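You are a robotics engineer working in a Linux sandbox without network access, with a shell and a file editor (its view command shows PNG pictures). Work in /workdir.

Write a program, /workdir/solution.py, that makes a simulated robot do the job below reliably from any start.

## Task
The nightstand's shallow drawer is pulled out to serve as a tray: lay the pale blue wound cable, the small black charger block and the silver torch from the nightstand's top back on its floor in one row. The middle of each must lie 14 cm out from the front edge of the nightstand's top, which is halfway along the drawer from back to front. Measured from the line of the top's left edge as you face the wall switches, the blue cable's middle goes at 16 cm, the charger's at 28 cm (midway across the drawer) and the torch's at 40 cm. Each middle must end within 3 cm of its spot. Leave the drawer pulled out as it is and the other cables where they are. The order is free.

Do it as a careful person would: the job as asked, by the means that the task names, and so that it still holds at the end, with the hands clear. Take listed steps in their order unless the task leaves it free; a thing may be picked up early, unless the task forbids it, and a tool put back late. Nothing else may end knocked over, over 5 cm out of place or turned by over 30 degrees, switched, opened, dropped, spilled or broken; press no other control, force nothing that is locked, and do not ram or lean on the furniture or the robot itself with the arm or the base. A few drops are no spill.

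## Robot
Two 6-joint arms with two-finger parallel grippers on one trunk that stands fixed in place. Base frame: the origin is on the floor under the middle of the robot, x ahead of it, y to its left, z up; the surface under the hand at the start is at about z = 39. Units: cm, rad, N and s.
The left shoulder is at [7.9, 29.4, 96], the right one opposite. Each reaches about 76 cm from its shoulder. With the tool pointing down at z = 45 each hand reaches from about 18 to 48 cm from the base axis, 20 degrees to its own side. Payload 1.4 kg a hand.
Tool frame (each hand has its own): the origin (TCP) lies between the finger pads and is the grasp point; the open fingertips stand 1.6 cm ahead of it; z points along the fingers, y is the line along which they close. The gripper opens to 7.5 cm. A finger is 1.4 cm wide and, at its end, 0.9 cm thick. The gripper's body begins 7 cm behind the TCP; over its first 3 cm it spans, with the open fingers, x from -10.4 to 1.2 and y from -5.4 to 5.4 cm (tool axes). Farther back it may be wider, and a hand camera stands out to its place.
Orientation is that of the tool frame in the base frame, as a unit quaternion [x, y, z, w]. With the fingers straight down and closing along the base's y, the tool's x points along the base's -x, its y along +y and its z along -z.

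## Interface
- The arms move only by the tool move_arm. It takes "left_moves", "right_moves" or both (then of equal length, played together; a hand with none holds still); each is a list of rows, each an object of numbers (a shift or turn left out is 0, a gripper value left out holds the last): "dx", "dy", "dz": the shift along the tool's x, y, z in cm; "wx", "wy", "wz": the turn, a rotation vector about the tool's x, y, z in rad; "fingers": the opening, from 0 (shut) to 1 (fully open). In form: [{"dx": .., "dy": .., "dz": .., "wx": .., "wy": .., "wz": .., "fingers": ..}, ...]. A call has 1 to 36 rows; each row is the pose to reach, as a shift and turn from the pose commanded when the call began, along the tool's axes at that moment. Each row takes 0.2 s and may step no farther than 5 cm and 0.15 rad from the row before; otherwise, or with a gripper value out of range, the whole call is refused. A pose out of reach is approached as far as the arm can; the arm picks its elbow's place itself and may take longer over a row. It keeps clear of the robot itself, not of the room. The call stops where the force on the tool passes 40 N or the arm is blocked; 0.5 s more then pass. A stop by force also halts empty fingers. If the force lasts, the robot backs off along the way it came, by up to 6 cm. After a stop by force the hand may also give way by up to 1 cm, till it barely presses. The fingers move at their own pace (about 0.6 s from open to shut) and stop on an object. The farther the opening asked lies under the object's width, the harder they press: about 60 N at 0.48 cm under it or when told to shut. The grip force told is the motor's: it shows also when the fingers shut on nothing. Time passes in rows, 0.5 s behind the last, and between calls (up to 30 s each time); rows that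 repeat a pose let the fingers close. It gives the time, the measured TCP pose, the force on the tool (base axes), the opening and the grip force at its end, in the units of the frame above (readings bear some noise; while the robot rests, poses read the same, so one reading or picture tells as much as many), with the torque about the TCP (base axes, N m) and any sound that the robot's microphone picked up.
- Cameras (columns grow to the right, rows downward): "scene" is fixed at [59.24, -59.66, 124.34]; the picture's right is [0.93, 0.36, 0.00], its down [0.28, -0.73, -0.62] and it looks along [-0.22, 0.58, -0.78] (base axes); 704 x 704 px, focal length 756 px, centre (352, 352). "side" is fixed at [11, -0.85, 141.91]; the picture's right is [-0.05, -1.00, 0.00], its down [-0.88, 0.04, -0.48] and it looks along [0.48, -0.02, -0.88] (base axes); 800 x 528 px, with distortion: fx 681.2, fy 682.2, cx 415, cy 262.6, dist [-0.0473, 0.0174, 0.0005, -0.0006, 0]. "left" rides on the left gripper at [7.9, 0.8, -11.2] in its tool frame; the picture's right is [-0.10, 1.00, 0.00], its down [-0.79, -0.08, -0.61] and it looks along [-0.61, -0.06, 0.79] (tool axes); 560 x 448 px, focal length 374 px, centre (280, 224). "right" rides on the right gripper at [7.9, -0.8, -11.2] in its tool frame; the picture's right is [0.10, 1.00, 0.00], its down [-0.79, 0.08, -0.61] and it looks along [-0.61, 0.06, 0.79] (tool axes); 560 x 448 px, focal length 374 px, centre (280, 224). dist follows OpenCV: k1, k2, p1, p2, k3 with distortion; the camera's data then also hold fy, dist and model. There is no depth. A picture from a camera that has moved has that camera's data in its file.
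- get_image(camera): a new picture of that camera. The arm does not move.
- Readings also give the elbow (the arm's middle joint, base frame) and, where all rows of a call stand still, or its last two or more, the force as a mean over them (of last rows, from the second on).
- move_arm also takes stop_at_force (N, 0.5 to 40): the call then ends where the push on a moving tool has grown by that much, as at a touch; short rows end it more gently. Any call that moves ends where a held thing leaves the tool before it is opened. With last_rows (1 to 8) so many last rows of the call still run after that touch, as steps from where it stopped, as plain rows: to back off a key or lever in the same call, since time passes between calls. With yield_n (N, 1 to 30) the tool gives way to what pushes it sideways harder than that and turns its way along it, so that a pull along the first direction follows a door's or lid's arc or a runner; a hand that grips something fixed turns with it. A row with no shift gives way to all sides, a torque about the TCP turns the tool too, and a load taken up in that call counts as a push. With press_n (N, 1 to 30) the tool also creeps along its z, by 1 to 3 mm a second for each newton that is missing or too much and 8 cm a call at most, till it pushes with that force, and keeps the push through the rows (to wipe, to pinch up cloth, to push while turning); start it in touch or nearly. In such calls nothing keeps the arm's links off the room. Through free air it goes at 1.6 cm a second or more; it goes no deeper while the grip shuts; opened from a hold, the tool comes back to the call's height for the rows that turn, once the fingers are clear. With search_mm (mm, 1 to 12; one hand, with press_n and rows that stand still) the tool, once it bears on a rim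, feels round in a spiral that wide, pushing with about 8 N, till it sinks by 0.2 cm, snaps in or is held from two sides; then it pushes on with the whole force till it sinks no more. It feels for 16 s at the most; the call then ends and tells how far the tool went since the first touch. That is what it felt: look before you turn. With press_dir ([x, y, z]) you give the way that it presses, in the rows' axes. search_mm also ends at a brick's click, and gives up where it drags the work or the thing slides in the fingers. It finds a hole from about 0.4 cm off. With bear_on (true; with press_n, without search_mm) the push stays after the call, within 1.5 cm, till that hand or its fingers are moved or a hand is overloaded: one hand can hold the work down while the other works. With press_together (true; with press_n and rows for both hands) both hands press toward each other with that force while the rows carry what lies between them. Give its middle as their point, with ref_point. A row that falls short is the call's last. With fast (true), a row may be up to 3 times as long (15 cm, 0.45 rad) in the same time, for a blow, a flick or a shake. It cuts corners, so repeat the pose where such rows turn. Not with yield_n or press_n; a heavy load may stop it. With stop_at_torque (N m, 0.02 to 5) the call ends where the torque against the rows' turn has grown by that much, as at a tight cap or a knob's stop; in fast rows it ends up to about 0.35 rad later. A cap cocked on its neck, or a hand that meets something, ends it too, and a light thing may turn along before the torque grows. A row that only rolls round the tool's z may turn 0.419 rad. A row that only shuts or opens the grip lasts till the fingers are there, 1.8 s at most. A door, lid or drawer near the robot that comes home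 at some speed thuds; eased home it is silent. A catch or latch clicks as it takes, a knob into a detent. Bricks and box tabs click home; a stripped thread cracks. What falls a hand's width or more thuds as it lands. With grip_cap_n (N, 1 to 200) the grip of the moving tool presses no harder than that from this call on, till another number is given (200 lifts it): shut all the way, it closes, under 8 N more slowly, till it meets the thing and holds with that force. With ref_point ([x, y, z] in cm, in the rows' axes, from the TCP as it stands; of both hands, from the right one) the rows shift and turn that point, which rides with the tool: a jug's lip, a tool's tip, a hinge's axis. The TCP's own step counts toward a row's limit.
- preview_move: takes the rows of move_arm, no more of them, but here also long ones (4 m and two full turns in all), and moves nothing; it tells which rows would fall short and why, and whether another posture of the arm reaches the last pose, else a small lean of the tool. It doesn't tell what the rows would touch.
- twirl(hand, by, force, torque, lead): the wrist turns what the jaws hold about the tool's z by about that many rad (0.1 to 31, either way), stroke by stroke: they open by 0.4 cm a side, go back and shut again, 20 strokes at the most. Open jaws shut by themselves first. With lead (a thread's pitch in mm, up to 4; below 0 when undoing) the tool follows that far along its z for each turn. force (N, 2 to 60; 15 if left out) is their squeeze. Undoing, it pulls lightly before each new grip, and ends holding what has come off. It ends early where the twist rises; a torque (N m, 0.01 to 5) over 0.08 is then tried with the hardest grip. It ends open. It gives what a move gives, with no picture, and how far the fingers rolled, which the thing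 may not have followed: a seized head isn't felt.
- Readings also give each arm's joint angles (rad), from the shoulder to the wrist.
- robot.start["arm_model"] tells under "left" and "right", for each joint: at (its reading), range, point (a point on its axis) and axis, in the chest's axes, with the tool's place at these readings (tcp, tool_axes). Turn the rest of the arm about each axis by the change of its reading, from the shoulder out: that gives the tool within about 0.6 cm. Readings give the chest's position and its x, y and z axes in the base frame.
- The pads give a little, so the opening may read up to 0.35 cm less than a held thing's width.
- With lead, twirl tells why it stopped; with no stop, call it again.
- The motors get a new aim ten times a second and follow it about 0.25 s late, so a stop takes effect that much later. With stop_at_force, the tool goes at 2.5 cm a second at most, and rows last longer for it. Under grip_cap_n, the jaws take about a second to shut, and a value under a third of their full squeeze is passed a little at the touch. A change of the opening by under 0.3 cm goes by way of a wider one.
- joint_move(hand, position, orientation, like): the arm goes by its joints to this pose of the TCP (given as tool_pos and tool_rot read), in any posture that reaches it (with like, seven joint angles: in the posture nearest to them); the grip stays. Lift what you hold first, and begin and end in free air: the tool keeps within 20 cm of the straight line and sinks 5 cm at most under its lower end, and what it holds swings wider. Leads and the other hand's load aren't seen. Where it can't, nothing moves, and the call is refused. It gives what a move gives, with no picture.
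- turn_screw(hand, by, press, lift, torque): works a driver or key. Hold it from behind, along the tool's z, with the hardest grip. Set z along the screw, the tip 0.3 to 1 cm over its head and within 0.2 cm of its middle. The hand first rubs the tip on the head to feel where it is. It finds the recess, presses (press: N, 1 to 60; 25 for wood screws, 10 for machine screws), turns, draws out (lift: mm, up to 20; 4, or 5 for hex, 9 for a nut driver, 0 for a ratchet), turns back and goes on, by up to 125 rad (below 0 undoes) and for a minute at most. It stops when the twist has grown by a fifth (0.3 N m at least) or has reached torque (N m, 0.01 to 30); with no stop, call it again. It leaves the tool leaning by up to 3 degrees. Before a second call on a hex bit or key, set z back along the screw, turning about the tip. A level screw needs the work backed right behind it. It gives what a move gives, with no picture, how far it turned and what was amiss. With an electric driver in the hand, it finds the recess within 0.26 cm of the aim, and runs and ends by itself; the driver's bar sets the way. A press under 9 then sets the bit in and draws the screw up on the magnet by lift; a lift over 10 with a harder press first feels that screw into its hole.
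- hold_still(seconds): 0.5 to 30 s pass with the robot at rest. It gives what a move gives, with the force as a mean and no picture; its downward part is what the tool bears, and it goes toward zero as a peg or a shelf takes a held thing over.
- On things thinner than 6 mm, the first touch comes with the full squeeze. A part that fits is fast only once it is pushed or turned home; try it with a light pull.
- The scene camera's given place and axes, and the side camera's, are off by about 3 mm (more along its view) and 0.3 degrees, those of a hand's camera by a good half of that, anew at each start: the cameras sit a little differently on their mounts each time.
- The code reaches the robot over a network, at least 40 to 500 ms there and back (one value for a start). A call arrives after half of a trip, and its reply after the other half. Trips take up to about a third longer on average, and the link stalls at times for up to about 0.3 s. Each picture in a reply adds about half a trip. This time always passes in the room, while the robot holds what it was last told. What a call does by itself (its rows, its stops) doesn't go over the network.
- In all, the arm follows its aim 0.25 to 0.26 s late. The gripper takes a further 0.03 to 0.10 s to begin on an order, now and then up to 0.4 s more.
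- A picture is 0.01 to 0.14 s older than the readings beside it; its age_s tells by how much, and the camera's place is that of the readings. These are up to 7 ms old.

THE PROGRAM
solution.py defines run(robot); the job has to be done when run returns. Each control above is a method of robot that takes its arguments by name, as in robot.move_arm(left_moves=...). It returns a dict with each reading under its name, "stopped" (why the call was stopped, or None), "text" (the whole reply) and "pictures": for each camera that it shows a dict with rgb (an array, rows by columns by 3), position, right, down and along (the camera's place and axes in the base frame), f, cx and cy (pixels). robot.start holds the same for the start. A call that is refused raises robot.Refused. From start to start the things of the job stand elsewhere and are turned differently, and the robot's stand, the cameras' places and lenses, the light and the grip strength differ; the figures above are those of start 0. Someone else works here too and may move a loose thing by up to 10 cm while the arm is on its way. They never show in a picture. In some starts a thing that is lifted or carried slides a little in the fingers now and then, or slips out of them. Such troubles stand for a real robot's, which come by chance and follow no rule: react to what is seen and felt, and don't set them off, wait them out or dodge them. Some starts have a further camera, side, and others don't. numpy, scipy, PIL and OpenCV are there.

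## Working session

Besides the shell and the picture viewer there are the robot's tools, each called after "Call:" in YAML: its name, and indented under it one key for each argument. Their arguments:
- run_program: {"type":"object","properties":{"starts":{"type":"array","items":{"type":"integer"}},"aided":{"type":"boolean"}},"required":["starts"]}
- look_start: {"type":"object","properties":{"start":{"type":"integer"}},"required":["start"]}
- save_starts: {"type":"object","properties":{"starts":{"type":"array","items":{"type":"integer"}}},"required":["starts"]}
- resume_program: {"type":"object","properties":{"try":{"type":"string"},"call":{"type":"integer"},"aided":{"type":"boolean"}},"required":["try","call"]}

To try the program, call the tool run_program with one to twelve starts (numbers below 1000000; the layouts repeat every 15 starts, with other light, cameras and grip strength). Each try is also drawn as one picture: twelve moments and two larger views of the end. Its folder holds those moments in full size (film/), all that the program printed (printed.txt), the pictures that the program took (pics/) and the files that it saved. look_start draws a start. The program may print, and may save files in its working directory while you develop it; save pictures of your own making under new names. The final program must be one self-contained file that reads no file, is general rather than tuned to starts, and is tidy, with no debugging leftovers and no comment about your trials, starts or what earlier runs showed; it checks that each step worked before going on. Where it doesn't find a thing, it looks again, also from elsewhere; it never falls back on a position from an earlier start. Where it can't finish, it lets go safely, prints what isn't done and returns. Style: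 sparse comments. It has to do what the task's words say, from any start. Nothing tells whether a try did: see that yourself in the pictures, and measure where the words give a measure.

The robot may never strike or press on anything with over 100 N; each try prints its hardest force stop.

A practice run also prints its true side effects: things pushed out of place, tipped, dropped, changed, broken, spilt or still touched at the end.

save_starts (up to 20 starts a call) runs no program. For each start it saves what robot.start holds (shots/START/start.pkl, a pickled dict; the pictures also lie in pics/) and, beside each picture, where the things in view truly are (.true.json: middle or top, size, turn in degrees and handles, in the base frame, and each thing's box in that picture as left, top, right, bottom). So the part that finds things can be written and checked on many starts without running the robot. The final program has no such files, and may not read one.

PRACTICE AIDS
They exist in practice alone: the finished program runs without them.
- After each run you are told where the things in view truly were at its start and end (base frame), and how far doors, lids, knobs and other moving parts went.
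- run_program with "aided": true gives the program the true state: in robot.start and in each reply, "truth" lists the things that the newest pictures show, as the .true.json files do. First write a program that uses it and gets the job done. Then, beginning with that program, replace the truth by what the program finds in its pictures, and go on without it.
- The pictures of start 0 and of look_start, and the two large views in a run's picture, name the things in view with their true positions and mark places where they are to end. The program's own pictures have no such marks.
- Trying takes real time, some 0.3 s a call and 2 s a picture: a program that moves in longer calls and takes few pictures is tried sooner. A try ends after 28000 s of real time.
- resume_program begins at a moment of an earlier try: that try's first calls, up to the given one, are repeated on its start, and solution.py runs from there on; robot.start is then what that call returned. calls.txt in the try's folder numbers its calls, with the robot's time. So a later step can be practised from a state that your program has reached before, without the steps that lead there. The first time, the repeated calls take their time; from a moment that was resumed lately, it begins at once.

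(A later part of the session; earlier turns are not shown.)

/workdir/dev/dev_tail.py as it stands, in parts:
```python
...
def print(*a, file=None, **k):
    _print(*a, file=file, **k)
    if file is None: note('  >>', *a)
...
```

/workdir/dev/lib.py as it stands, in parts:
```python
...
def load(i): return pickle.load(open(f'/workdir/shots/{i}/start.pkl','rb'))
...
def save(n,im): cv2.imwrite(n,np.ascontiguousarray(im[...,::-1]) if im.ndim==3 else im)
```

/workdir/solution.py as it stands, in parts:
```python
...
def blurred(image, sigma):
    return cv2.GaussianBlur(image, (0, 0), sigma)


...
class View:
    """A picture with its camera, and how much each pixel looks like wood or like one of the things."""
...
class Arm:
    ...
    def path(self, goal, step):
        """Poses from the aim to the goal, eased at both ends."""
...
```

Call:
run_program:
  starts: [50010,50011,50012,50013,50014,50015,50016,50017,50018,50019,50020,50021]

```text
start 50010: the program ran to its end; ended at 246 s after 175 calls; force stops 0; side effects: none; picture: runs/036_start50010/film.png
truly, at the start (base frame, cm): charger middle [51.7, 2.0, 53.1], turned -90.0 degrees; nightstand drawer top [33.0, -5.0, 39.0], turned -90.0 degrees; torch middle [64.0, -24.7, 54.2], turned 0.0 degrees; wound cable middle [53.5, 9.7, 52.9], turned -86.0 degrees; wound cable middle [55.4, -12.1, 53.4], turned -139.0 degrees; small plug middle [56.8, -4.6, 52.3], turned 123.0 degrees; wide plug middle [68.3, -18.2, 52.4], turned -171.0 degrees; nightstand drawer middle [35.0, -5.0, 41.9], slid to 30.0 (shut 0.0, open 30.0); wound cable middle [41.8, -22.9, 40.1], turned -90.0 degrees
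truly, at the end (base frame, cm): charger middle [33.3, -4.3, 40.1], turned -141.0 degrees; nightstand drawer top [33.0, -5.0, 39.0], turned -90.0 degrees; torch middle [33.3, -16.8, 41.2], turned 29.0 degrees; wound cable middle [34.0, 6.6, 39.9], turned -42.0 degrees; handset cord middle [7.2, -68.3, 55.9]; star key middle [27.3, -68.4, 58.5], slid to -0.0 (shut 0.0, open 0.2); zero key middle [27.3, -70.6, 58.5], slid to -0.0 (shut 0.0, open 0.2); hash key middle [27.3, -72.8, 58.5], slid to -0.0 (shut 0.0, open 0.2); handset middle [31.4, -62.7, 60.6], turned -90.0 degrees; eight key middle [29.7, -70.6, 58.5], slid to -0.0 (shut 0.0, open 0.2); nine key middle [29.7, -72.8, 58.5], slid to -0.0 (shut 0.0, open 0.2); telephone middle [31.5, -67.5, 57.1], turned -90.0 degrees
truly, parts that move: nightstand drawer slides from 0 (shut) to 300 (open) mm: 300 at the start, 299.5 to 300 on the way, 299.5 at the end; night light switch turns from -4 (shut) to 4 (open) degrees: -4.5 at the start, -4.5 to -4.5 on the way, -4.5 at the end; star key slides from 0 (shut) to 2 (open) mm: -0 at the start, -0 to -0 on the way, -0 at the end; zero key slides from 0 (shut) to 2 (open) mm: -0 at the start, -0 to -0 on the way, -0 at the end; hash key slides from 0 (shut) to 2 (open) mm: -0 at the start, -0 to -0 on the way, -0 at the end; eight key slides from 0 (shut) to 2 (open) mm: -0 at the start, -0 to -0 on the way, -0 at the end; nine key slides from 0 (shut) to 2 (open) mm: -0 at the start, -0 to -0 on the way, -0 at the end
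Done: the torch lies 0.2 cm from its spot.
Done: the cable lies 0.9 cm from its spot.
Done: the charger lies 0.9 cm from its spot.

start 50011: the program ran to its end; ended at 359 s after 187 calls; force stops 0; side effects: none; picture: runs/036_start50011/film.png
truly, at the start (base frame, cm): charger middle [51.7, 7.0, 53.1], turned -90.0 degrees; nightstand drawer top [33.0, 0.0, 39.0], turned -90.0 degrees; torch middle [63.4, -23.1, 54.2], turned 0.0 degrees; wound cable middle [50.1, 16.4, 52.9], turned 13.0 degrees; wound cable middle [55.4, -7.1, 53.4], turned -139.0 degrees; small plug middle [56.8, 0.4, 52.3], turned 123.0 degrees; wound cable middle [41.8, -17.9, 40.1], turned -90.0 degrees; nightstand drawer middle [35.0, 0.0, 41.9], slid to 30.0 (shut 0.0, open 30.0); wide plug middle [68.3, -13.2, 52.4], turned -171.0 degrees; handset middle [31.4, -57.7, 60.6], turned -90.0 degrees
truly, at the end (base frame, cm): charger middle [33.2, 1.3, 40.1], turned -130.0 degrees; nightstand drawer top [33.0, 0.0, 39.0], turned -90.0 degrees; torch middle [32.4, -10.6, 41.2], turned 20.0 degrees; wound cable middle [33.1, 12.5, 39.9], turned 11.0 degrees; handset cord middle [7.2, -63.3, 55.9]; star key middle [27.3, -63.4, 58.5], slid to -0.0 (shut 0.0, open 0.2); zero key middle [27.3, -65.6, 58.5], slid to -0.0 (shut 0.0, open 0.2); hash key middle [27.3, -67.8, 58.5], slid to -0.0 (shut 0.0, open 0.2); seven key middle [29.7, -63.4, 58.5], slid to -0.0 (shut 0.0, open 0.2); eight key middle [29.7, -65.6, 58.5], slid to -0.0 (shut 0.0, open 0.2); handset middle [31.4, -57.7, 60.6], turned -90.0 degrees; nine key middle [29.7, -67.8, 58.5], slid to -0.0 (shut 0.0, open 0.2); four key middle [32.1, -63.4, 58.5], slid to -0.0 (shut 0.0, open 0.2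); five key middle [32.1, -65.6, 58.5], slid to -0.0 (shut 0.0, open 0.2); six key middle [32.1, -67.8, 58.5], slid to -0.0 (shut 0.0, open 0.2); telephone middle [31.5, -62.5, 57.1], turned -90.0 degrees
truly, parts that move: nightstand drawer slides from 0 (shut) to 300 (open) mm: 300 at the start, 300 to 300 on the way, 300 at the end; star key slides from 0 (shut) to 2 (open) mm: -0 at the start, -0 to -0 on the way, -0 at the end; zero key slides from 0 (shut) to 2 (open) mm: -0 at the start, -0 to -0 on the way, -0 at the end; hash key slides from 0 (shut) to 2 (open) mm: -0 at the start, -0 to -0 on the way, -0 at the end; seven key slides from 0 (shut) to 2 (open) mm: -0 at the start, -0 to -0 on the way, -0 at the end; eight key slides from 0 (shut) to 2 (open) mm: -0 at the start, -0 to -0 on the way, -0 at the end; nine key slides from 0 (shut) to 2 (open) mm: -0 at the start, -0 to -0 on the way, -0 at the end; four key slides from 0 (shut) to 2 (open) mm: -0 at the start, -0 to -0 on the way, -0 at the end
Done: the torch lies 1.6 cm from its spot.
Done: the cable lies 0.4 cm from its spot.
Done: the charger lies 1.3 cm from its spot.

start 50012: the program ran to its end; ended at 303 s after 199 calls; force stops 0; side effects: none; picture: runs/036_start50012/film.png
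truly, at the start (base frame, cm): charger middle [51.7, 12.0, 53.1], turned -90.0 degrees; nightstand drawer top [33.0, 5.0, 39.0], turned -90.0 degrees; torch middle [65.5, -19.4, 54.2], turned 0.0 degrees; wound cable middle [52.8, 21.5, 52.9], turned -135.0 degrees; wound cable middle [55.4, -2.1, 53.4], turned -139.0 degrees; small plug middle [56.8, 5.4, 52.3], turned 123.0 degrees; wound cable middle [41.8, -12.9, 40.1], turned -90.0 degrees; wide plug middle [68.3, -8.2, 52.4], turned -171.0 degrees; nightstand drawer middle [35.0, 5.0, 41.9], slid to 30.0 (shut 0.0, open 30.0); handset middle [31.4, -52.7, 60.6], turned -90.0 degrees
truly, at the end (base frame, cm): charger middle [33.1, 5.3, 40.1], turned -128.0 degrees; nightstand drawer top [33.0, 5.0, 39.0], turned -90.0 degrees; torch middle [33.0, -6.3, 41.2], turned 28.0 degrees; wound cable middle [33.6, 16.9, 39.9], turned -152.0 degrees; handset cord middle [7.2, -58.3, 55.9]; zero key middle [27.3, -60.6, 58.5], slid to -0.0 (shut 0.0, open 0.2); hash key middle [27.3, -62.8, 58.5], slid to -0.0 (shut 0.0, open 0.2); star key middle [27.3, -58.4, 58.5], slid to -0.0 (shut 0.0, open 0.2); eight key middle [29.7, -60.6, 58.5], slid to -0.0 (shut 0.0, open 0.2); nine key middle [29.7, -62.8, 58.5], slid to -0.0 (shut 0.0, open 0.2); seven key middle [29.7, -58.4, 58.5], slid to -0.0 (shut 0.0, open 0.2); handset middle [31.4, -52.7, 60.6], turned -90.0 degrees; five key middle [32.1, -60.6, 58.5], slid to -0.0 (shut 0.0, open 0.2); six key middle [32.1, -62.8, 58.5], slid to -0.0 (shut 0.0, open 0.2); four key middle [32.1, -58.4, 58.5], slid to -0.0 (shut 0.0, open 0.2); telephone middle [31.5, -57.5, 57.1], turned -90.0 degrees
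truly, parts that move: nightstand drawer slides from 0 (shut) to 300 (open) mm: 300 at the start, 300 to 300 on the way, 300 at the end; zero key slides from 0 (shut) to 2 (open) mm: -0 at the start, -0 to -0 on the way, -0 at the end; hash key slides from 0 (shut) to 2 (open) mm: -0 at the start, -0 to -0 on the way, -0 at the end; star key slides from 0 (shut) to 2 (open) mm: -0 at the start, -0 to -0 on the way, -0 at the end; eight key slides from 0 (shut) to 2 (open) mm: -0 at the start, -0 to -0 on the way, -0 at the end; nine key slides from 0 (shut) to 2 (open) mm: -0 at the start, -0 to -0 on the way, -0 at the end; seven key slides from 0 (shut) to 2 (open) mm: -0 at the start, -0 to -0 on the way, -0 at the end; five key slides from 0 (shut) to 2 (open) mm: -0 at the start, -0 to -0 on the way, -0 at the end
The right arm was stopped: stopped in row 4 (right hand): the held thing left the tool; the commanded pose is now the measured one
The fingers got no firm hold of the torch.
Done: the torch lies 0.3 cm from its spot.
Done: the cable lies 0.4 cm from its spot.
Done: the charger lies 0.4 cm from its spot.

start 50013: the program ran to its end; ended at 280 s after 174 calls; force stops 0; side effects: none; picture: runs/036_start50013/film.png
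truly, at the start (base frame, cm): charger middle [51.7, 7.0, 53.1], turned -90.0 degrees; nightstand drawer top [33.0, 0.0, 39.0], turned -90.0 degrees; torch middle [69.7, -25.2, 54.2], turned 0.0 degrees; wound cable middle [50.9, 16.3, 52.9], turned 28.0 degrees; small plug middle [56.8, 0.4, 52.3], turned 123.0 degrees; wound cable middle [55.4, -7.1, 53.4], turned -139.0 degrees; nightstand drawer middle [35.0, 0.0, 41.9], slid to 30.0 (shut 0.0, open 30.0); wide plug middle [68.3, -13.2, 52.4], turned -171.0 degrees; wound cable middle [41.8, -17.9, 40.1], turned -90.0 degrees
truly, at the end (base frame, cm): charger middle [33.0, 0.1, 40.1], turned -132.0 degrees; nightstand drawer top [33.0, 0.0, 39.0], turned -90.0 degrees; torch middle [33.0, -11.0, 41.2], turned 20.0 degrees; wound cable middle [33.4, 12.1, 39.9], turned 12.0 degrees; handset cord middle [7.2, -63.3, 55.9]; star key middle [27.3, -63.4, 58.5], slid to -0.0 (shut 0.0, open 0.2); zero key middle [27.3, -65.6, 58.5], slid to -0.0 (shut 0.0, open 0.2); hash key middle [27.3, -67.8, 58.5], slid to -0.0 (shut 0.0, open 0.2); seven key middle [29.7, -63.4, 58.5], slid to -0.0 (shut 0.0, open 0.2); handset middle [31.4, -57.7, 60.6], turned -90.0 degrees; eight key middle [29.7, -65.6, 58.5], slid to -0.0 (shut 0.0, open 0.2); nine key middle [29.7, -67.8, 58.5], slid to -0.0 (shut 0.0, open 0.2); four key middle [32.1, -63.4, 58.5], slid to -0.0 (shut 0.0, open 0.2); five key middle [32.1, -65.6, 58.5], slid to -0.0 (shut 0.0, open 0.2); six key middle [32.1, -67.8, 58.5], slid to -0.0 (shut 0.0, open 0.2); telephone middle [31.5, -62.5, 57.1], turned -90.0 degrees
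truly, parts that move: nightstand drawer slides from 0 (shut) to 300 (open) mm: 300 at the start, 299.9 to 300 on the way, 300 at the end; star key slides from 0 (shut) to 2 (open) mm: -0 at the start, -0 to -0 on the way, -0 at the end; zero key slides from 0 (shut) to 2 (open) mm: -0 at the start, -0 to -0 on the way, -0 at the end; hash key slides from 0 (shut) to 2 (open) mm: -0 at the start, -0 to -0 on the way, -0 at the end; seven key slides from 0 (shut) to 2 (open) mm: -0 at the start, -0 to -0 on the way, -0 at the end; eight key slides from 0 (shut) to 2 (open) mm: -0 at the start, -0 to -0 on the way, -0 at the end; nine key slides from 0 (shut) to 2 (open) mm: -0 at the start, -0 to -0 on the way, -0 at the end; four key slides from 0 (shut) to 2 (open) mm: -0 at the start, -0 to -0 on the way, -0 at the end
Done: the torch lies 1.0 cm from its spot.
Done: the cable lies 0.7 cm from its spot.
Done: the charger lies 0.4 cm from its spot.

start 50014: the program ran to its end; ended at 297 s after 166 calls; force stops 0; side effects: none; picture: runs/036_start50014/film.png
truly, at the start (base frame, cm): charger middle [56.7, 7.0, 53.1], turned -90.0 degrees; nightstand drawer top [38.0, 0.0, 39.0], turned -90.0 degrees; torch middle [65.3, -18.3, 54.2], turned 0.0 degrees; wound cable middle [58.0, 19.9, 52.9], turned 103.0 degrees; small plug middle [61.8, 0.3, 52.3], turned 123.0 degrees; wound cable middle [60.4, -7.1, 53.4], turned -139.0 degrees; nightstand drawer middle [40.0, 0.0, 41.9], slid to 30.0 (shut 0.0, open 30.0); wound cable middle [46.8, -17.9, 40.1], turned -90.0 degrees
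truly, at the end (base frame, cm): charger middle [37.8, 0.1, 40.1], turned -152.0 degrees; nightstand drawer top [38.0, 0.0, 39.0], turned -90.0 degrees; torch middle [39.4, -11.2, 41.2], turned 26.0 degrees; wound cable middle [38.0, 12.9, 39.9], turned 135.0 degrees; handset cord middle [12.2, -63.3, 55.9]; star key middle [32.3, -63.4, 58.5], slid to -0.0 (shut 0.0, open 0.2); zero key middle [32.3, -65.6, 58.5], slid to -0.0 (shut 0.0, open 0.2); hash key middle [32.3, -67.8, 58.5], slid to -0.0 (shut 0.0, open 0.2); seven key middle [34.7, -63.4, 58.5], slid to -0.0 (shut 0.0, open 0.2); handset middle [36.4, -57.7, 60.6], turned -90.0 degrees; eight key middle [34.7, -65.6, 58.5], slid to -0.0 (shut 0.0, open 0.2); nine key middle [34.7, -67.8, 58.5], slid to -0.0 (shut 0.0, open 0.2); four key middle [37.1, -63.4, 58.5], slid to -0.0 (shut 0.0, open 0.2); five key middle [37.1, -65.6, 58.5], slid to -0.0 (shut 0.0, open 0.2); six key middle [37.1, -67.8, 58.5], slid to -0.0 (shut 0.0, open 0.2); telephone middle [36.5, -62.5, 57.1], turned -90.0 degrees
truly, parts that move: nightstand drawer slides from 0 (shut) to 300 (open) mm: 300 at the start, 299.9 to 300 on the way, 300 at the end; star key slides from 0 (shut) to 2 (open) mm: -0 at the start, -0 to -0 on the way, -0 at the end; zero key slides from 0 (shut) to 2 (open) mm: -0 at the start, -0 to -0 on the way, -0 at the end; hash key slides from 0 (shut) to 2 (open) mm: -0 at the start, -0 to -0 on the way, -0 at the end; seven key slides from 0 (shut) to 2 (open) mm: -0 at the start, -0 to -0 on the way, -0 at the end; eight key slides from 0 (shut) to 2 (open) mm: -0 at the start, -0 to -0 on the way, -0 at the end; nine key slides from 0 (shut) to 2 (open) mm: -0 at the start, -0 to -0 on the way, -0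 at the end; four key slides from 0 (shut) to 2 (open) mm: -0 at the start, -0 to -0 on the way, -0 at the end
Done: the torch lies 1.8 cm from its spot.
Done: the cable lies 0.9 cm from its spot.
Done: the charger lies 0.5 cm from its spot.

start 50015: the program ran to its end; ended at 483 s after 293 calls; force stops 0; side effects: none; picture: runs/036_start50015/film.png
truly, at the start (base frame, cm): charger middle [51.7, 12.0, 53.1], turned -90.0 degrees; nightstand drawer top [33.0, 5.0, 39.0], turned -90.0 degrees; torch middle [65.4, -19.4, 54.2], turned 0.0 degrees; wound cable middle [53.7, 20.5, 52.9], turned -78.0 degrees; small plug middle [56.8, 5.4, 52.3], turned 123.0 degrees; wound cable middle [55.4, -2.1, 53.4], turned -139.0 degrees; nightstand drawer middle [35.0, 5.0, 41.9], slid to 30.0 (shut 0.0, open 30.0); wide plug middle [68.3, -8.2, 52.4], turned -171.0 degrees; wound cable middle [41.8, -12.9, 40.1], turned -90.0 degrees
truly, at the end (base frame, cm): charger middle [32.3, 6.3, 40.1], turned -126.0 degrees; nightstand drawer top [33.0, 5.0, 39.0], turned -90.0 degrees; torch middle [33.3, -7.3, 41.2], turned -158.0 degrees; wound cable middle [33.2, 17.3, 39.9], turned -62.0 degrees; handset cord middle [7.2, -58.3, 55.9]; hash key middle [27.3, -62.8, 58.5], slid to -0.0 (shut 0.0, open 0.2); zero key middle [27.3, -60.6, 58.5], slid to -0.0 (shut 0.0, open 0.2); star key middle [27.3, -58.4, 58.5], slid to -0.0 (shut 0.0, open 0.2); nine key middle [29.7, -62.8, 58.5], slid to -0.0 (shut 0.0, open 0.2); eight key middle [29.7, -60.6, 58.5], slid to -0.0 (shut 0.0, open 0.2); seven key middle [29.7, -58.4, 58.5], slid to -0.0 (shut 0.0, open 0.2); handset middle [31.4, -52.7, 60.6], turned -90.0 degrees; six key middle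 [32.1, -62.8, 58.5], slid to -0.0 (shut 0.0, open 0.2); five key middle [32.1, -60.6, 58.5], slid to -0.0 (shut 0.0, open 0.2); four key middle [32.1, -58.4, 58.5], slid to -0.0 (shut 0.0, open 0.2); telephone middle [31.5, -57.5, 57.1], turned -90.0 degrees
truly, parts that move: nightstand drawer slides from 0 (shut) to 300 (open) mm: 300 at the start, 300 to 300 on the way, 300 at the end; hash key slides from 0 (shut) to 2 (open) mm: -0 at the start, -0 to -0 on the way, -0 at the end; zero key slides from 0 (shut) to 2 (open) mm: -0 at the start, -0 to -0 on the way, -0 at the end; star key slides from 0 (shut) to 2 (open) mm: -0 at the start, -0 to -0 on the way, -0 at the end; nine key slides from 0 (shut) to 2 (open) mm: -0 at the start, -0 to -0 on the way, -0 at the end; eight key slides from 0 (shut) to 2 (open) mm: -0 at the start, -0 to -0 on the way, -0 at the end; seven key slides from 0 (shut) to 2 (open) mm: -0 at the start, -0 to -0 on the way, -0 at the end; six key slides from 0 (shut) to 2 (open) mm: -0 at the start, -0 to -0 on the way, -0 at the end
The torch does not lie as the survey showed.
The hand met something above the torch.
The torch does not lie as the survey showed.
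The torch does not lie as the survey showed.
Done: the torch lies 0.4 cm from its spot.
Done: the cable lies 0.2 cm from its spot.
Done: the charger lies 1.8 cm from its spot.

start 50016: the program ran to its end; ended at 326 s after 196 calls; force stops 0; side effects: none; picture: runs/036_start50016/film.png
truly, at the start (base frame, cm): charger middle [56.7, 2.0, 53.1], turned -90.0 degrees; nightstand drawer top [38.0, -5.0, 39.0], turned -90.0 degrees; torch middle [67.4, -30.6, 54.2], turned 0.0 degrees; wound cable middle [58.7, 12.4, 52.9], turned 166.0 degrees; wound cable middle [60.4, -12.1, 53.4], turned -139.0 degrees; small plug middle [61.8, -4.7, 52.3], turned 123.0 degrees; handset middle [36.4, -62.7, 60.6], turned -90.0 degrees; wound cable middle [46.8, -22.9, 40.1], turned -90.0 degrees; nightstand drawer middle [40.0, -5.0, 41.9], slid to 30.0 (shut 0.0, open 30.0); wide plug middle [73.3, -18.2, 52.4], turned -171.0 degrees; telephone line middle [66.9, -52.9, 54.4]
truly, at the end (base frame, cm): charger middle [37.6, -4.4, 40.1], turned -149.0 degrees; nightstand drawer top [38.0, -5.0, 39.0], turned -90.0 degrees; torch middle [36.7, -16.4, 41.2], turned -68.0 degrees; wound cable middle [37.4, 8.4, 39.9], turned -124.0 degrees; handset cord middle [12.2, -68.3, 55.9]; star key middle [32.3, -68.4, 58.5], slid to -0.0 (shut 0.0, open 0.2); zero key middle [32.3, -70.6, 58.5], slid to -0.0 (shut 0.0, open 0.2); hash key middle [32.3, -72.8, 58.5], slid to -0.0 (shut 0.0, open 0.2); handset middle [36.4, -62.7, 60.6], turned -90.0 degrees; seven key middle [34.7, -68.4, 58.5], slid to -0.0 (shut 0.0, open 0.2); eight key middle [34.7, -70.6, 58.5], slid to -0.0 (shut 0.0, open 0.2); nine key middle [34.7, -72.8, 58.5], slid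 to -0.0 (shut 0.0, open 0.2)
truly, parts that move: nightstand drawer slides from 0 (shut) to 300 (open) mm: 300 at the start, 300 to 300 on the way, 300 at the end; star key slides from 0 (shut) to 2 (open) mm: -0 at the start, -0 to -0 on the way, -0 at the end; zero key slides from 0 (shut) to 2 (open) mm: -0 at the start, -0 to -0 on the way, -0 at the end; hash key slides from 0 (shut) to 2 (open) mm: -0 at the start, -0 to -0 on the way, -0 at the end; seven key slides from 0 (shut) to 2 (open) mm: -0 at the start, -0 to -0 on the way, -0 at the end; eight key slides from 0 (shut) to 2 (open) mm: -0 at the start, -0 to -0 on the way, -0 at the end; nine key slides from 0 (shut) to 2 (open) mm: -0 at the start, -0 to -0 on the way, -0 at the end; night light switch turns from -4 (shut) to 4 (open) degrees: -4.5 at the start, -4.5 to -4.5 on the way, -4.5 at the end
The torch does not lie as the survey showed.
Done: the torch lies 1.3 cm from its spot.
Done: the cable lies 1.3 cm from its spot.
Done: the charger lies 0.7 cm from its spot.

start 50017: the program ran to its end; ended at 336 s after 204 calls; force stops 0; side effects: none; picture: runs/036_start50017/film.png
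truly, at the start (base frame, cm): charger middle [56.7, 7.0, 53.1], turned -90.0 degrees; nightstand drawer top [38.0, 0.1, 39.0], turned -90.0 degrees; torch middle [66.8, -22.0, 54.2], turned 0.0 degrees; wound cable middle [58.0, 15.2, 52.9], turned 128.0 degrees; wound cable middle [60.4, -7.1, 53.4], turned -139.0 degrees; small plug middle [61.8, 0.4, 52.3], turned 123.0 degrees; wound cable middle [46.8, -17.9, 40.1], turned -90.0 degrees; nightstand drawer middle [40.0, 0.1, 41.9], slid to 30.0 (shut 0.0, open 30.0); wide plug middle [73.3, -13.2, 52.4], turned -171.0 degrees; nightstand drawer ring middle [20.8, 0.1, 43.5], turned to 0.0 degrees (shut 0.0, open 100.0)
truly, at the end (base frame, cm): charger middle [37.7, 0.1, 40.1], turned -144.0 degrees; nightstand drawer top [38.0, 0.1, 39.0], turned -90.0 degrees; torch middle [38.7, -11.3, 41.2], turned 30.0 degrees; wound cable middle [37.5, 13.1, 39.9], turned -116.0 degrees; handset cord middle [12.2, -63.3, 55.9]; star key middle [32.3, -63.4, 58.5], slid to -0.0 (shut 0.0, open 0.2); zero key middle [32.3, -65.6, 58.5], slid to -0.0 (shut 0.0, open 0.2); hash key middle [32.3, -67.8, 58.5], slid to -0.0 (shut 0.0, open 0.2); seven key middle [34.7, -63.4, 58.5], slid to -0.0 (shut 0.0, open 0.2); eight key middle [34.7, -65.6, 58.5], slid to -0.0 (shut 0.0, open 0.2); handset middle [36.4, -57.7, 60.6], turned -90.0 degrees; nine key middle [34.7, -67.8, 58.5], slid to -0.0 (shut 0.0, open 0.2); four key middle [37.1, -63.4, 58.5], slid to -0.0 (shut 0.0, open 0.2)
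truly, parts that move: nightstand drawer slides from 0 (shut) to 300 (open) mm: 300 at the start, 300 to 300 on the way, 300 at the end; nightstand drawer ring turns from 0 (shut) to 100 (open) degrees: 0 at the start, 0 to 0 on the way, 0 at the end; star key slides from 0 (shut) to 2 (open) mm: -0 at the start, -0 to -0 on the way, -0 at the end; zero key slides from 0 (shut) to 2 (open) mm: -0 at the start, -0 to -0 on the way, -0 at the end; hash key slides from 0 (shut) to 2 (open) mm: -0 at the start, -0 to -0 on the way, -0 at the end; seven key slides from 0 (shut) to 2 (open) mm: -0 at the start, -0 to -0 on the way, -0 at the end; eight key slides from 0 (shut) to 2 (open) mm: -0 at the start, -0 to -0 on the way, -0 at the end; nine key slides from 0 (shut) to 2 (open) mm: -0 at the start, -0 to -0 on the way, -0 at the end
The left arm was stopped: stopped in row 8 (left hand): the held thing left the tool; the commanded pose is now the measured one
The left arm was stopped: stopped in row 4 (left hand): the held thing left the tool; the commanded pose is now the measured one
The fingers got no firm hold of the cable.
Done: the torch lies 0.9 cm from its spot.
Done: the cable lies 1.1 cm from its spot.
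Done: the charger lies 0.5 cm from its spot.

start 50018: the program ran to its end; ended at 268 s after 177 calls; force stops 0; side effects: none; picture: runs/036_start50018/film.png
truly, at the start (base frame, cm): charger middle [51.7, 12.0, 53.1], turned -90.0 degrees; nightstand drawer top [33.0, 5.0, 39.0], turned -90.0 degrees; torch middle [64.1, -16.0, 54.2], turned 0.0 degrees; wound cable middle [53.4, 22.2, 52.9], turned 125.0 degrees; wound cable middle [55.4, -2.1, 53.4], turned -139.0 degrees; small plug middle [56.8, 5.4, 52.3], turned 123.0 degrees; wide plug middle [68.3, -8.2, 52.4], turned -171.0 degrees; wound cable middle [41.8, -12.9, 40.1], turned -90.0 degrees; nightstand drawer middle [35.0, 5.0, 41.9], slid to 30.0 (shut 0.0, open 30.0); telephone line middle [61.9, -42.9, 54.4]; nightstand drawer ring middle [15.8, 5.0, 43.5], turned to 0.0 degrees (shut 0.0, open 100.0)
truly, at the end (base frame, cm): charger middle [33.1, 4.6, 40.1], turned -123.0 degrees; nightstand drawer top [33.0, 5.0, 39.0], turned -90.0 degrees; torch middle [33.2, -6.1, 41.2], turned 29.0 degrees; wound cable middle [33.0, 16.7, 39.9], turned 142.0 degrees; handset cord middle [7.2, -58.3, 55.9]; hash key middle [27.3, -62.8, 58.5], slid to -0.0 (shut 0.0, open 0.2); zero key middle [27.3, -60.6, 58.5], slid to -0.0 (shut 0.0, open 0.2); star key middle [27.3, -58.4, 58.5], slid to -0.0 (shut 0.0, open 0.2); nine key middle [29.7, -62.8, 58.5], slid to -0.0 (shut 0.0, open 0.2); eight key middle [29.7, -60.6, 58.5], slid to -0.0 (shut 0.0, open 0.2); seven key middle [29.7, -58.4, 58.5], slid to -0.0 (shut 0.0, open 0.2); handset middle [31.4, -52.7, 60.6], turned -90.0 degrees; six key middle [32.1, -62.8, 58.5], slid to -0.0 (shut 0.0, open 0.2); five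 key middle [32.1, -60.6, 58.5], slid to -0.0 (shut 0.0, open 0.2); four key middle [32.1, -58.4, 58.5], slid to -0.0 (shut 0.0, open 0.2); telephone middle [31.5, -57.5, 57.1], turned -90.0 degrees
truly, parts that move: nightstand drawer slides from 0 (shut) to 300 (open) mm: 300 at the start, 299.6 to 300 on the way, 299.8 at the end; nightstand drawer ring turns from 0 (shut) to 100 (open) degrees: 0 at the start, 0 to 0 on the way, 0 at the end; hash key slides from 0 (shut) to 2 (open) mm: -0 at the start, -0 to -0 on the way, -0 at the end; zero key slides from 0 (shut) to 2 (open) mm: -0 at the start, -0 to -0 on the way, -0 at the end; star key slides from 0 (shut) to 2 (open) mm: -0 at the start, -0 to -0 on the way, -0 at the end; nine key slides from 0 (shut) to 2 (open) mm: -0 at the start, -0 to -0 on the way, -0 at the end; eight key slides from 0 (shut) to 2 (open) mm: -0 at the start, -0 to -0 on the way, -0 at the end; seven key slides from 0 (shut) to 2 (open) mm: -0 at the start, -0 to -0 on the way, -0 at the end
Done: the torch lies 0.7 cm from its spot.
Done: the cable lies 0.4 cm from its spot.
Done: the charger lies 0.1 cm from its spot.

start 50019: the program ran to its end; ended at 357 s after 216 calls; force stops 0; side effects: none; picture: runs/036_start50019/film.png
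truly, at the start (base frame, cm): charger middle [56.7, 12.0, 53.1], turned -90.0 degrees; nightstand drawer top [38.0, 5.0, 39.0], turned -90.0 degrees; torch middle [62.3, -11.5, 54.2], turned 0.0 degrees; wound cable middle [58.7, 20.9, 52.9], turned 130.0 degrees; wound cable middle [60.4, -2.1, 53.4], turned -139.0 degrees; small plug middle [61.8, 5.3, 52.3], turned 123.0 degrees; nightstand drawer middle [40.0, 5.0, 41.9], slid to 30.0 (shut 0.0, open 30.0); wound cable middle [46.8, -12.9, 40.1], turned -90.0 degrees; nightstand drawer ring middle [20.8, 5.0, 43.5], turned to 0.0 degrees (shut 0.0, open 100.0)
truly, at the end (base frame, cm): charger middle [38.8, 5.3, 40.1], turned -140.0 degrees; nightstand drawer top [38.0, 5.0, 39.0], turned -90.0 degrees; torch middle [38.1, -6.4, 41.2], turned 41.0 degrees; wound cable middle [38.1, 17.3, 39.9], turned -131.0 degrees; handset cord middle [12.2, -58.3, 55.9]; hash key middle [32.3, -62.8, 58.5], slid to -0.0 (shut 0.0, open 0.2); zero key middle [32.3, -60.6, 58.5], slid to -0.0 (shut 0.0, open 0.2); star key middle [32.3, -58.4, 58.5], slid to -0.0 (shut 0.0, open 0.2); nine key middle [34.7, -62.8, 58.5], slid to -0.0 (shut 0.0, open 0.2); eight key middle [34.7, -60.6, 58.5], slid to -0.0 (shut 0.0, open 0.2); seven key middle [34.7, -58.4, 58.5], slid to -0.0 (shut 0.0, open 0.2)
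truly, parts that move: nightstand drawer slides from 0 (shut) to 300 (open) mm: 300 at the start, 299.9 to 300 on the way, 300 at the end; nightstand drawer ring turns from 0 (shut) to 100 (open) degrees: 0 at the start, 0 to 0 on the way, 0 at the end; hash key slides from 0 (shut) to 2 (open) mm: -0 at the start, -0 to -0 on the way, -0 at the end; zero key slides from 0 (shut) to 2 (open) mm: -0 at the start, -0 to -0 on the way, -0 at the end; star key slides from 0 (shut) to 2 (open) mm: -0 at the start, -0 to -0 on the way, -0 at the end; nine key slides from 0 (shut) to 2 (open) mm: -0 at the start, -0 to -0 on the way, -0 at the end; eight key slides from 0 (shut) to 2 (open) mm: -0 at the start, -0 to -0 on the way, -0 at the end; seven key slides from 0 (shut) to 2 (open) mm: -0 at the start, -0 to -0 on the way, -0 at the end
Done: the torch lies 0.6 cm from its spot.
Done: the cable lies 0.2 cm from its spot.
Done: the charger lies 1.1 cm from its spot.

start 50020: the program ran to its end; ended at 282 s after 193 calls; force stops 0; side effects: none; picture: runs/036_start50020/film.png
truly, at the start (base frame, cm): charger middle [56.7, 7.0, 53.1], turned -90.0 degrees; nightstand drawer top [38.0, 0.0, 39.0], turned -90.0 degrees; torch middle [69.7, -26.1, 54.2], turned 0.0 degrees; wound cable middle [57.4, 19.6, 52.9], turned -10.0 degrees; wound cable middle [60.4, -7.1, 53.4], turned -139.0 degrees; small plug middle [61.8, 0.3, 52.3], turned 123.0 degrees; wound cable middle [46.8, -17.9, 40.1], turned -90.0 degrees; handset middle [36.4, -57.7, 60.6], turned -90.0 degrees; nightstand drawer middle [40.0, 0.0, 41.9], slid to 30.0 (shut 0.0, open 30.0); wide plug middle [73.3, -13.2, 52.4], turned -171.0 degrees
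truly, at the end (base frame, cm): charger middle [38.6, 0.5, 40.1], turned -148.0 degrees; nightstand drawer top [38.4, 0.0, 39.0], turned -90.0 degrees; torch middle [39.3, -11.3, 41.2], turned 28.0 degrees; wound cable middle [38.2, 12.6, 39.9], turned 44.0 degrees; handset cord middle [12.2, -63.3, 55.9]; star key middle [32.3, -63.4, 58.5], slid to -0.0 (shut 0.0, open 0.2); zero key middle [32.3, -65.6, 58.5], slid to -0.0 (shut 0.0, open 0.2); hash key middle [32.3, -67.8, 58.5], slid to -0.0 (shut 0.0, open 0.2); seven key middle [34.7, -63.4, 58.5], slid to -0.0 (shut 0.0, open 0.2); eight key middle [34.7, -65.6, 58.5], slid to -0.0 (shut 0.0, open 0.2); nine key middle [34.7, -67.8, 58.5], slid to -0.0 (shut 0.0, open 0.2); handset middle [36.4, -57.7, 60.6], turned -90.0 degrees; four key middle [37.1, -63.4, 58.5], slid to -0.0 (shut 0.0, open 0.2); five key middle [37.1, -65.6, 58.5], slid to -0.0 (shut 0.0, open 0.2)
truly, parts that move: nightstand drawer slides from 0 (shut) to 300 (open) mm: 300 at the start, 295.7 to 300 on the way, 295.8 at the end; star key slides from 0 (shut) to 2 (open) mm: -0 at the start, -0 to -0 on the way, -0 at the end; zero key slides from 0 (shut) to 2 (open) mm: -0 at the start, -0 to -0 on the way, -0 at the end; hash key slides from 0 (shut) to 2 (open) mm: -0 at the start, -0 to -0 on the way, -0 at the end; seven key slides from 0 (shut) to 2 (open) mm: -0 at the start, -0 to -0 on the way, -0 at the end; eight key slides from 0 (shut) to 2 (open) mm: -0 at the start, -0 to -0 on the way, -0 at the end; nine key slides from 0 (shut) to 2 (open) mm: -0 at the start, -0 to -0 on the way, -0 at the end; four key slides from 0 (shut) to 2 (open) mm: -0 at the start, -0 to -0 on the way, -0 at the end
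Done: the torch lies 1.3 cm from its spot.
Done: the cable lies 0.5 cm from its spot.
Done: the charger lies 0.7 cm from its spot.

start 50021: the program ran to its end; ended at 312 s after 196 calls; force stops 0; side effects: none; picture: runs/036_start50021/film.png
truly, at the start (base frame, cm): charger middle [51.7, 2.0, 53.1], turned -90.0 degrees; nightstand drawer top [33.0, -5.0, 39.0], turned -90.0 degrees; torch middle [61.7, -29.4, 54.2], turned 0.0 degrees; wound cable middle [53.2, 10.8, 52.9], turned -121.0 degrees; small plug middle [56.8, -4.6, 52.3], turned 123.0 degrees; wound cable middle [55.4, -12.1, 53.4], turned -139.0 degrees; nightstand drawer middle [35.0, -5.0, 41.9], slid to 30.0 (shut 0.0, open 30.0); wide plug middle [68.3, -18.2, 52.4], turned -171.0 degrees
truly, at the end (base frame, cm): charger middle [33.4, -4.7, 40.1], turned -141.0 degrees; nightstand drawer top [33.0, -5.0, 39.0], turned -90.0 degrees; torch middle [32.2, -17.0, 41.2], turned -64.0 degrees; wound cable middle [33.3, 6.7, 39.9], turned -140.0 degrees; handset cord middle [7.2, -68.3, 55.9]; star key middle [27.3, -68.4, 58.5], slid to -0.0 (shut 0.0, open 0.2); handset middle [31.4, -62.7, 60.6], turned -90.0 degrees; zero key middle [27.3, -70.6, 58.5], slid to -0.0 (shut 0.0, open 0.2); hash key middle [27.3, -72.8, 58.5], slid to -0.0 (shut 0.0, open 0.2); seven key middle [29.7, -68.4, 58.5], slid to -0.0 (shut 0.0, open 0.2); eight key middle [29.7, -70.6, 58.5], slid to -0.0 (shut 0.0, open 0.2); nine key middle [29.7, -72.8, 58.5], slid to -0.0 (shut 0.0, open 0.2); four key middle [32.1, -68.4, 58.5], slid to -0.0 (shut 0.0, open 0.2); telephone middle [31.5, -67.5, 57.1], turned -90.0 degrees; five key middle [32.1, -70.6, 58.5], slid to -0.0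 (shut 0.0, open 0.2); six key middle [32.1, -72.8, 58.5], slid to -0.0 (shut 0.0, open 0.2)
truly, parts that move: nightstand drawer slides from 0 (shut) to 300 (open) mm: 300 at the start, 299.9 to 300 on the way, 300 at the end; star key slides from 0 (shut) to 2 (open) mm: -0 at the start, -0 to -0 on the way, -0 at the end; zero key slides from 0 (shut) to 2 (open) mm: -0 at the start, -0 to -0 on the way, -0 at the end; hash key slides from 0 (shut) to 2 (open) mm: -0 at the start, -0 to -0 on the way, -0 at the end; seven key slides from 0 (shut) to 2 (open) mm: -0 at the start, -0 to -0 on the way, -0 at the end; eight key slides from 0 (shut) to 2 (open) mm: -0 at the start, -0 to -0 on the way, -0 at the end; nine key slides from 0 (shut) to 2 (open) mm: -0 at the start, -0 to -0 on the way, -0 at the end; four key slides from 0 (shut) to 2 (open) mm: -0 at the start, -0 to -0 on the way, -0 at the end
The torch does not lie as the survey showed.
Done: the torch lies 0.8 cm from its spot.
Done: the cable lies 0.6 cm from its spot.
Done: the charger lies 0.5 cm from its spot.
```

View /workdir/runs/036_start50015/film.png

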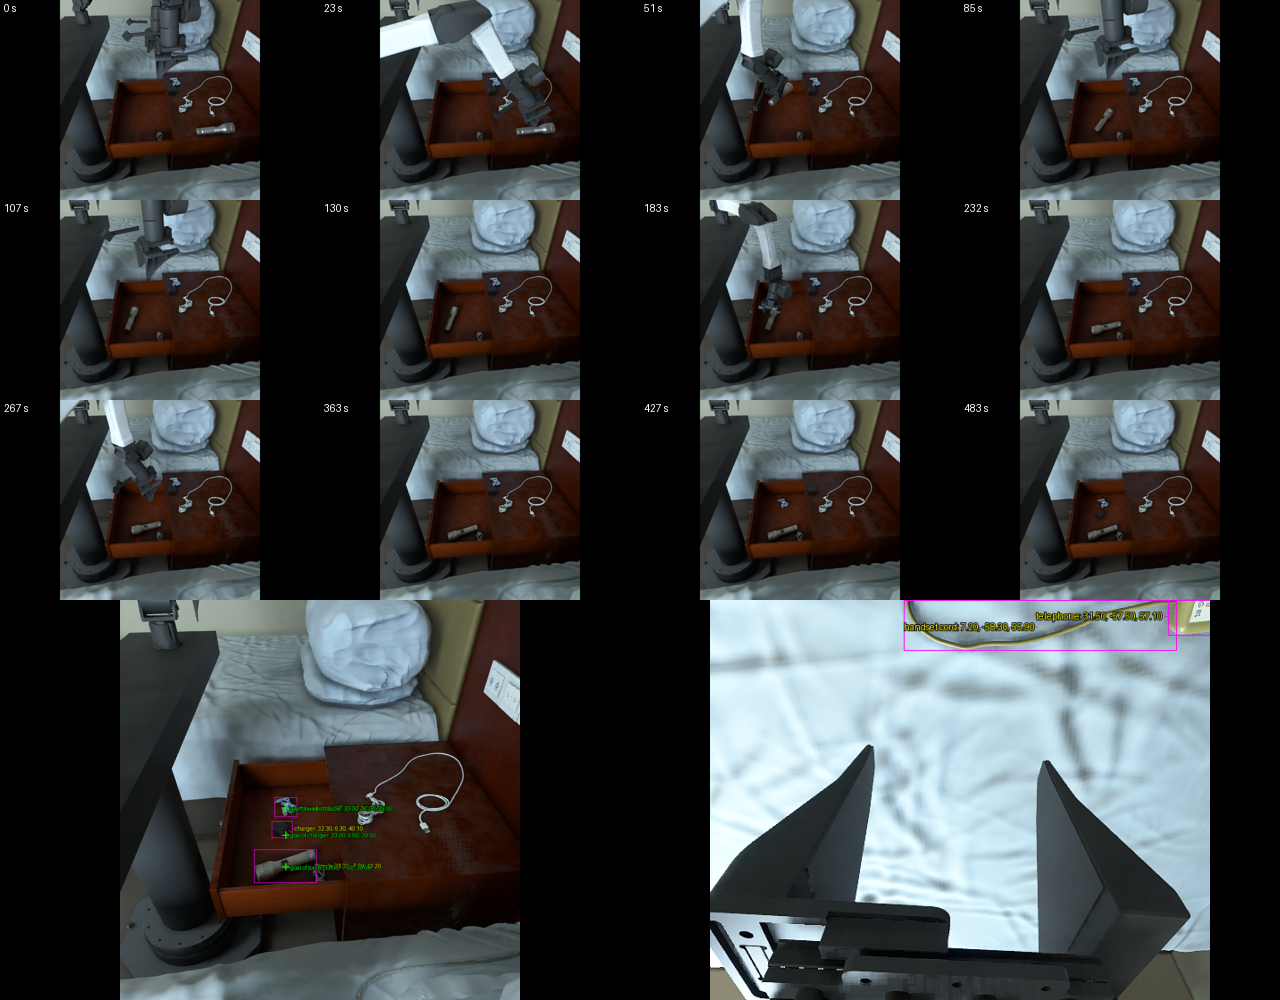

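```bash
cd /workdir/runs/036_start50015; ls pics | grep png | tr '\n' ' '; cat pics/000_right.json | head -c 600
```

```text
000_left.png 000_right.png 000_scene.png 000_side.png 006_scene.png 007_side.png 012_right.png 016_right.png 063_scene.png 064_side.png 070_right.png 076_scene.png 077_side.png 083_right.png 086_right.png 099_scene.png 100_side.png 103_left.png 105_left.png 111_right.png 114_right.png 122_left.png 126_left.png 159_scene.png 160_side.png 164_right.png 170_scene.png 171_side.png 175_right.png 181_scene.png 182_side.png 185_left.png 187_left.png 193_right.png 195_right.png 202_right.png 205_right.png 243_scene.png 244_side.png 248_left.png 251_left.png 287_scene.png 288_side.png 292_left.png 295_left.png 329_scene.png 330_side.png {"position": [33.03, -14.58, 93.82], "right": [-0.0975, 0.9952, 0.0075], "down": [0.7884, 0.0726, 0.611], "along": [0.6075, 0.0654, -0.7917], "f": 374.0, "cx": 280.0, "cy": 224.0, "age_s": 0.034}
```

```bash
cd /workdir/runs/036_start50015; python -c "
from PIL import Image
n=['070_right','083_right','086_right','164_right','175_right','202_right']
ims=[Image.open('pics/%s.png'%k).resize((420,336)) for k in n]
m=['064_side','077_side','100_side','160_side','171_side','182_side']
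o=Image.new('RGB',(1260,336*2+2*277))
for k,i in enumerate(ims):o.paste(i,(420*(k%3),336*(k//3)))
for k,i in enumerate(m):o.paste(Image.open('pics/%s.png'%i).resize((420,277)),(420*(k%3),672+277*(k//3)))
o.save('/tmp/a.png')"
```

```text
(no output)
```

View /tmp/a.png

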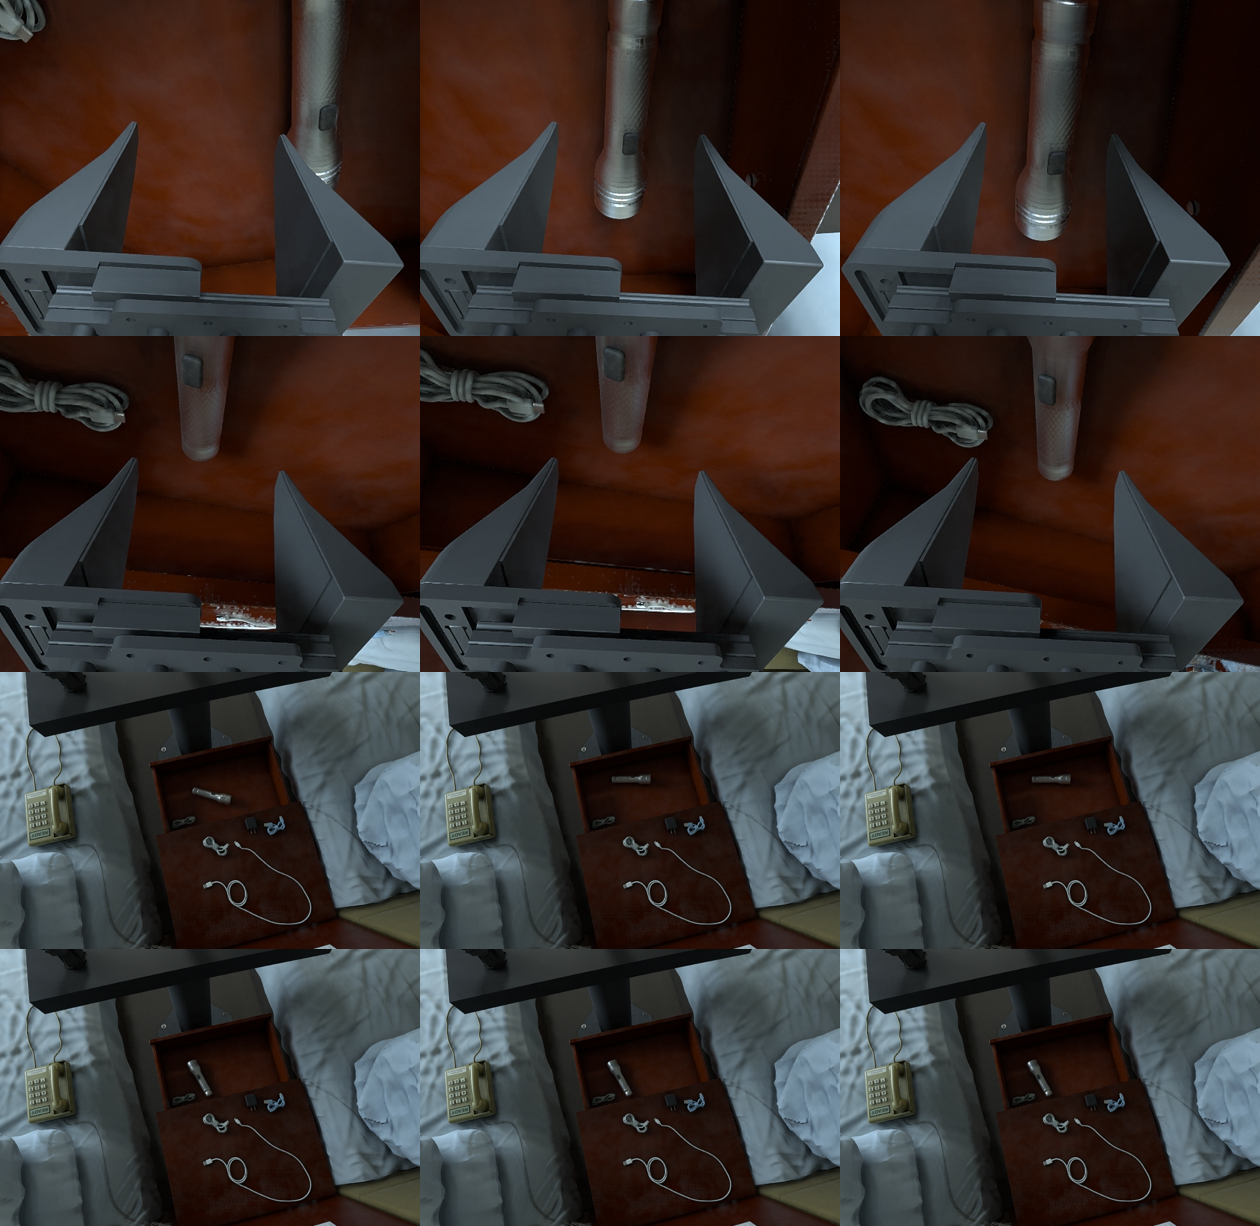

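```bash
cd /workdir/dev; cat > t_torch.py <<'EOF'
import sys, json, numpy as np, cv2
sys.path.insert(0,'/workdir')
import solution as S
from PIL import Image
rows=[]
for n in ['070_right','086_right','164_right','202_right']:
    p=json.load(open(f'/workdir/runs/036_start50015/pics/{n}.json')); p['rgb']=np.array(Image.open(f'/workdir/runs/036_start50015/pics/{n}.png').convert('RGB'))
    v=S.View(p)
    r,g,b=cv2.split(np.log(S.blurred(p['rgb'].astype(np.float32),0.7)+6))
    rg=r-g; plain=rg<=max(0.25,np.percentile(rg,10)); rg=rg-np.median(rg[plain])
    print(n, np.percentile(rg[v.wood>=1],[5,25,50,75]).round(2))
    g3=lambda a:np.repeat((np.clip(a,0,1)*255).astype(np.uint8)[...,None],3,2)
    rows.append(np.hstack([p['rgb'],g3(v.looks['torch']),g3(rg)])[::2,::2])
Image.fromarray(np.vstack(rows)).save('/tmp/a.png')
EOF
python t_torch.py
```

```text
070_right [0.59 0.71 0.77 0.86]
086_right [0.53 0.7  0.77 0.97]
164_right [0.64 0.75 0.88 1.06]
202_right [0.63 0.75 0.86 1.05]
```

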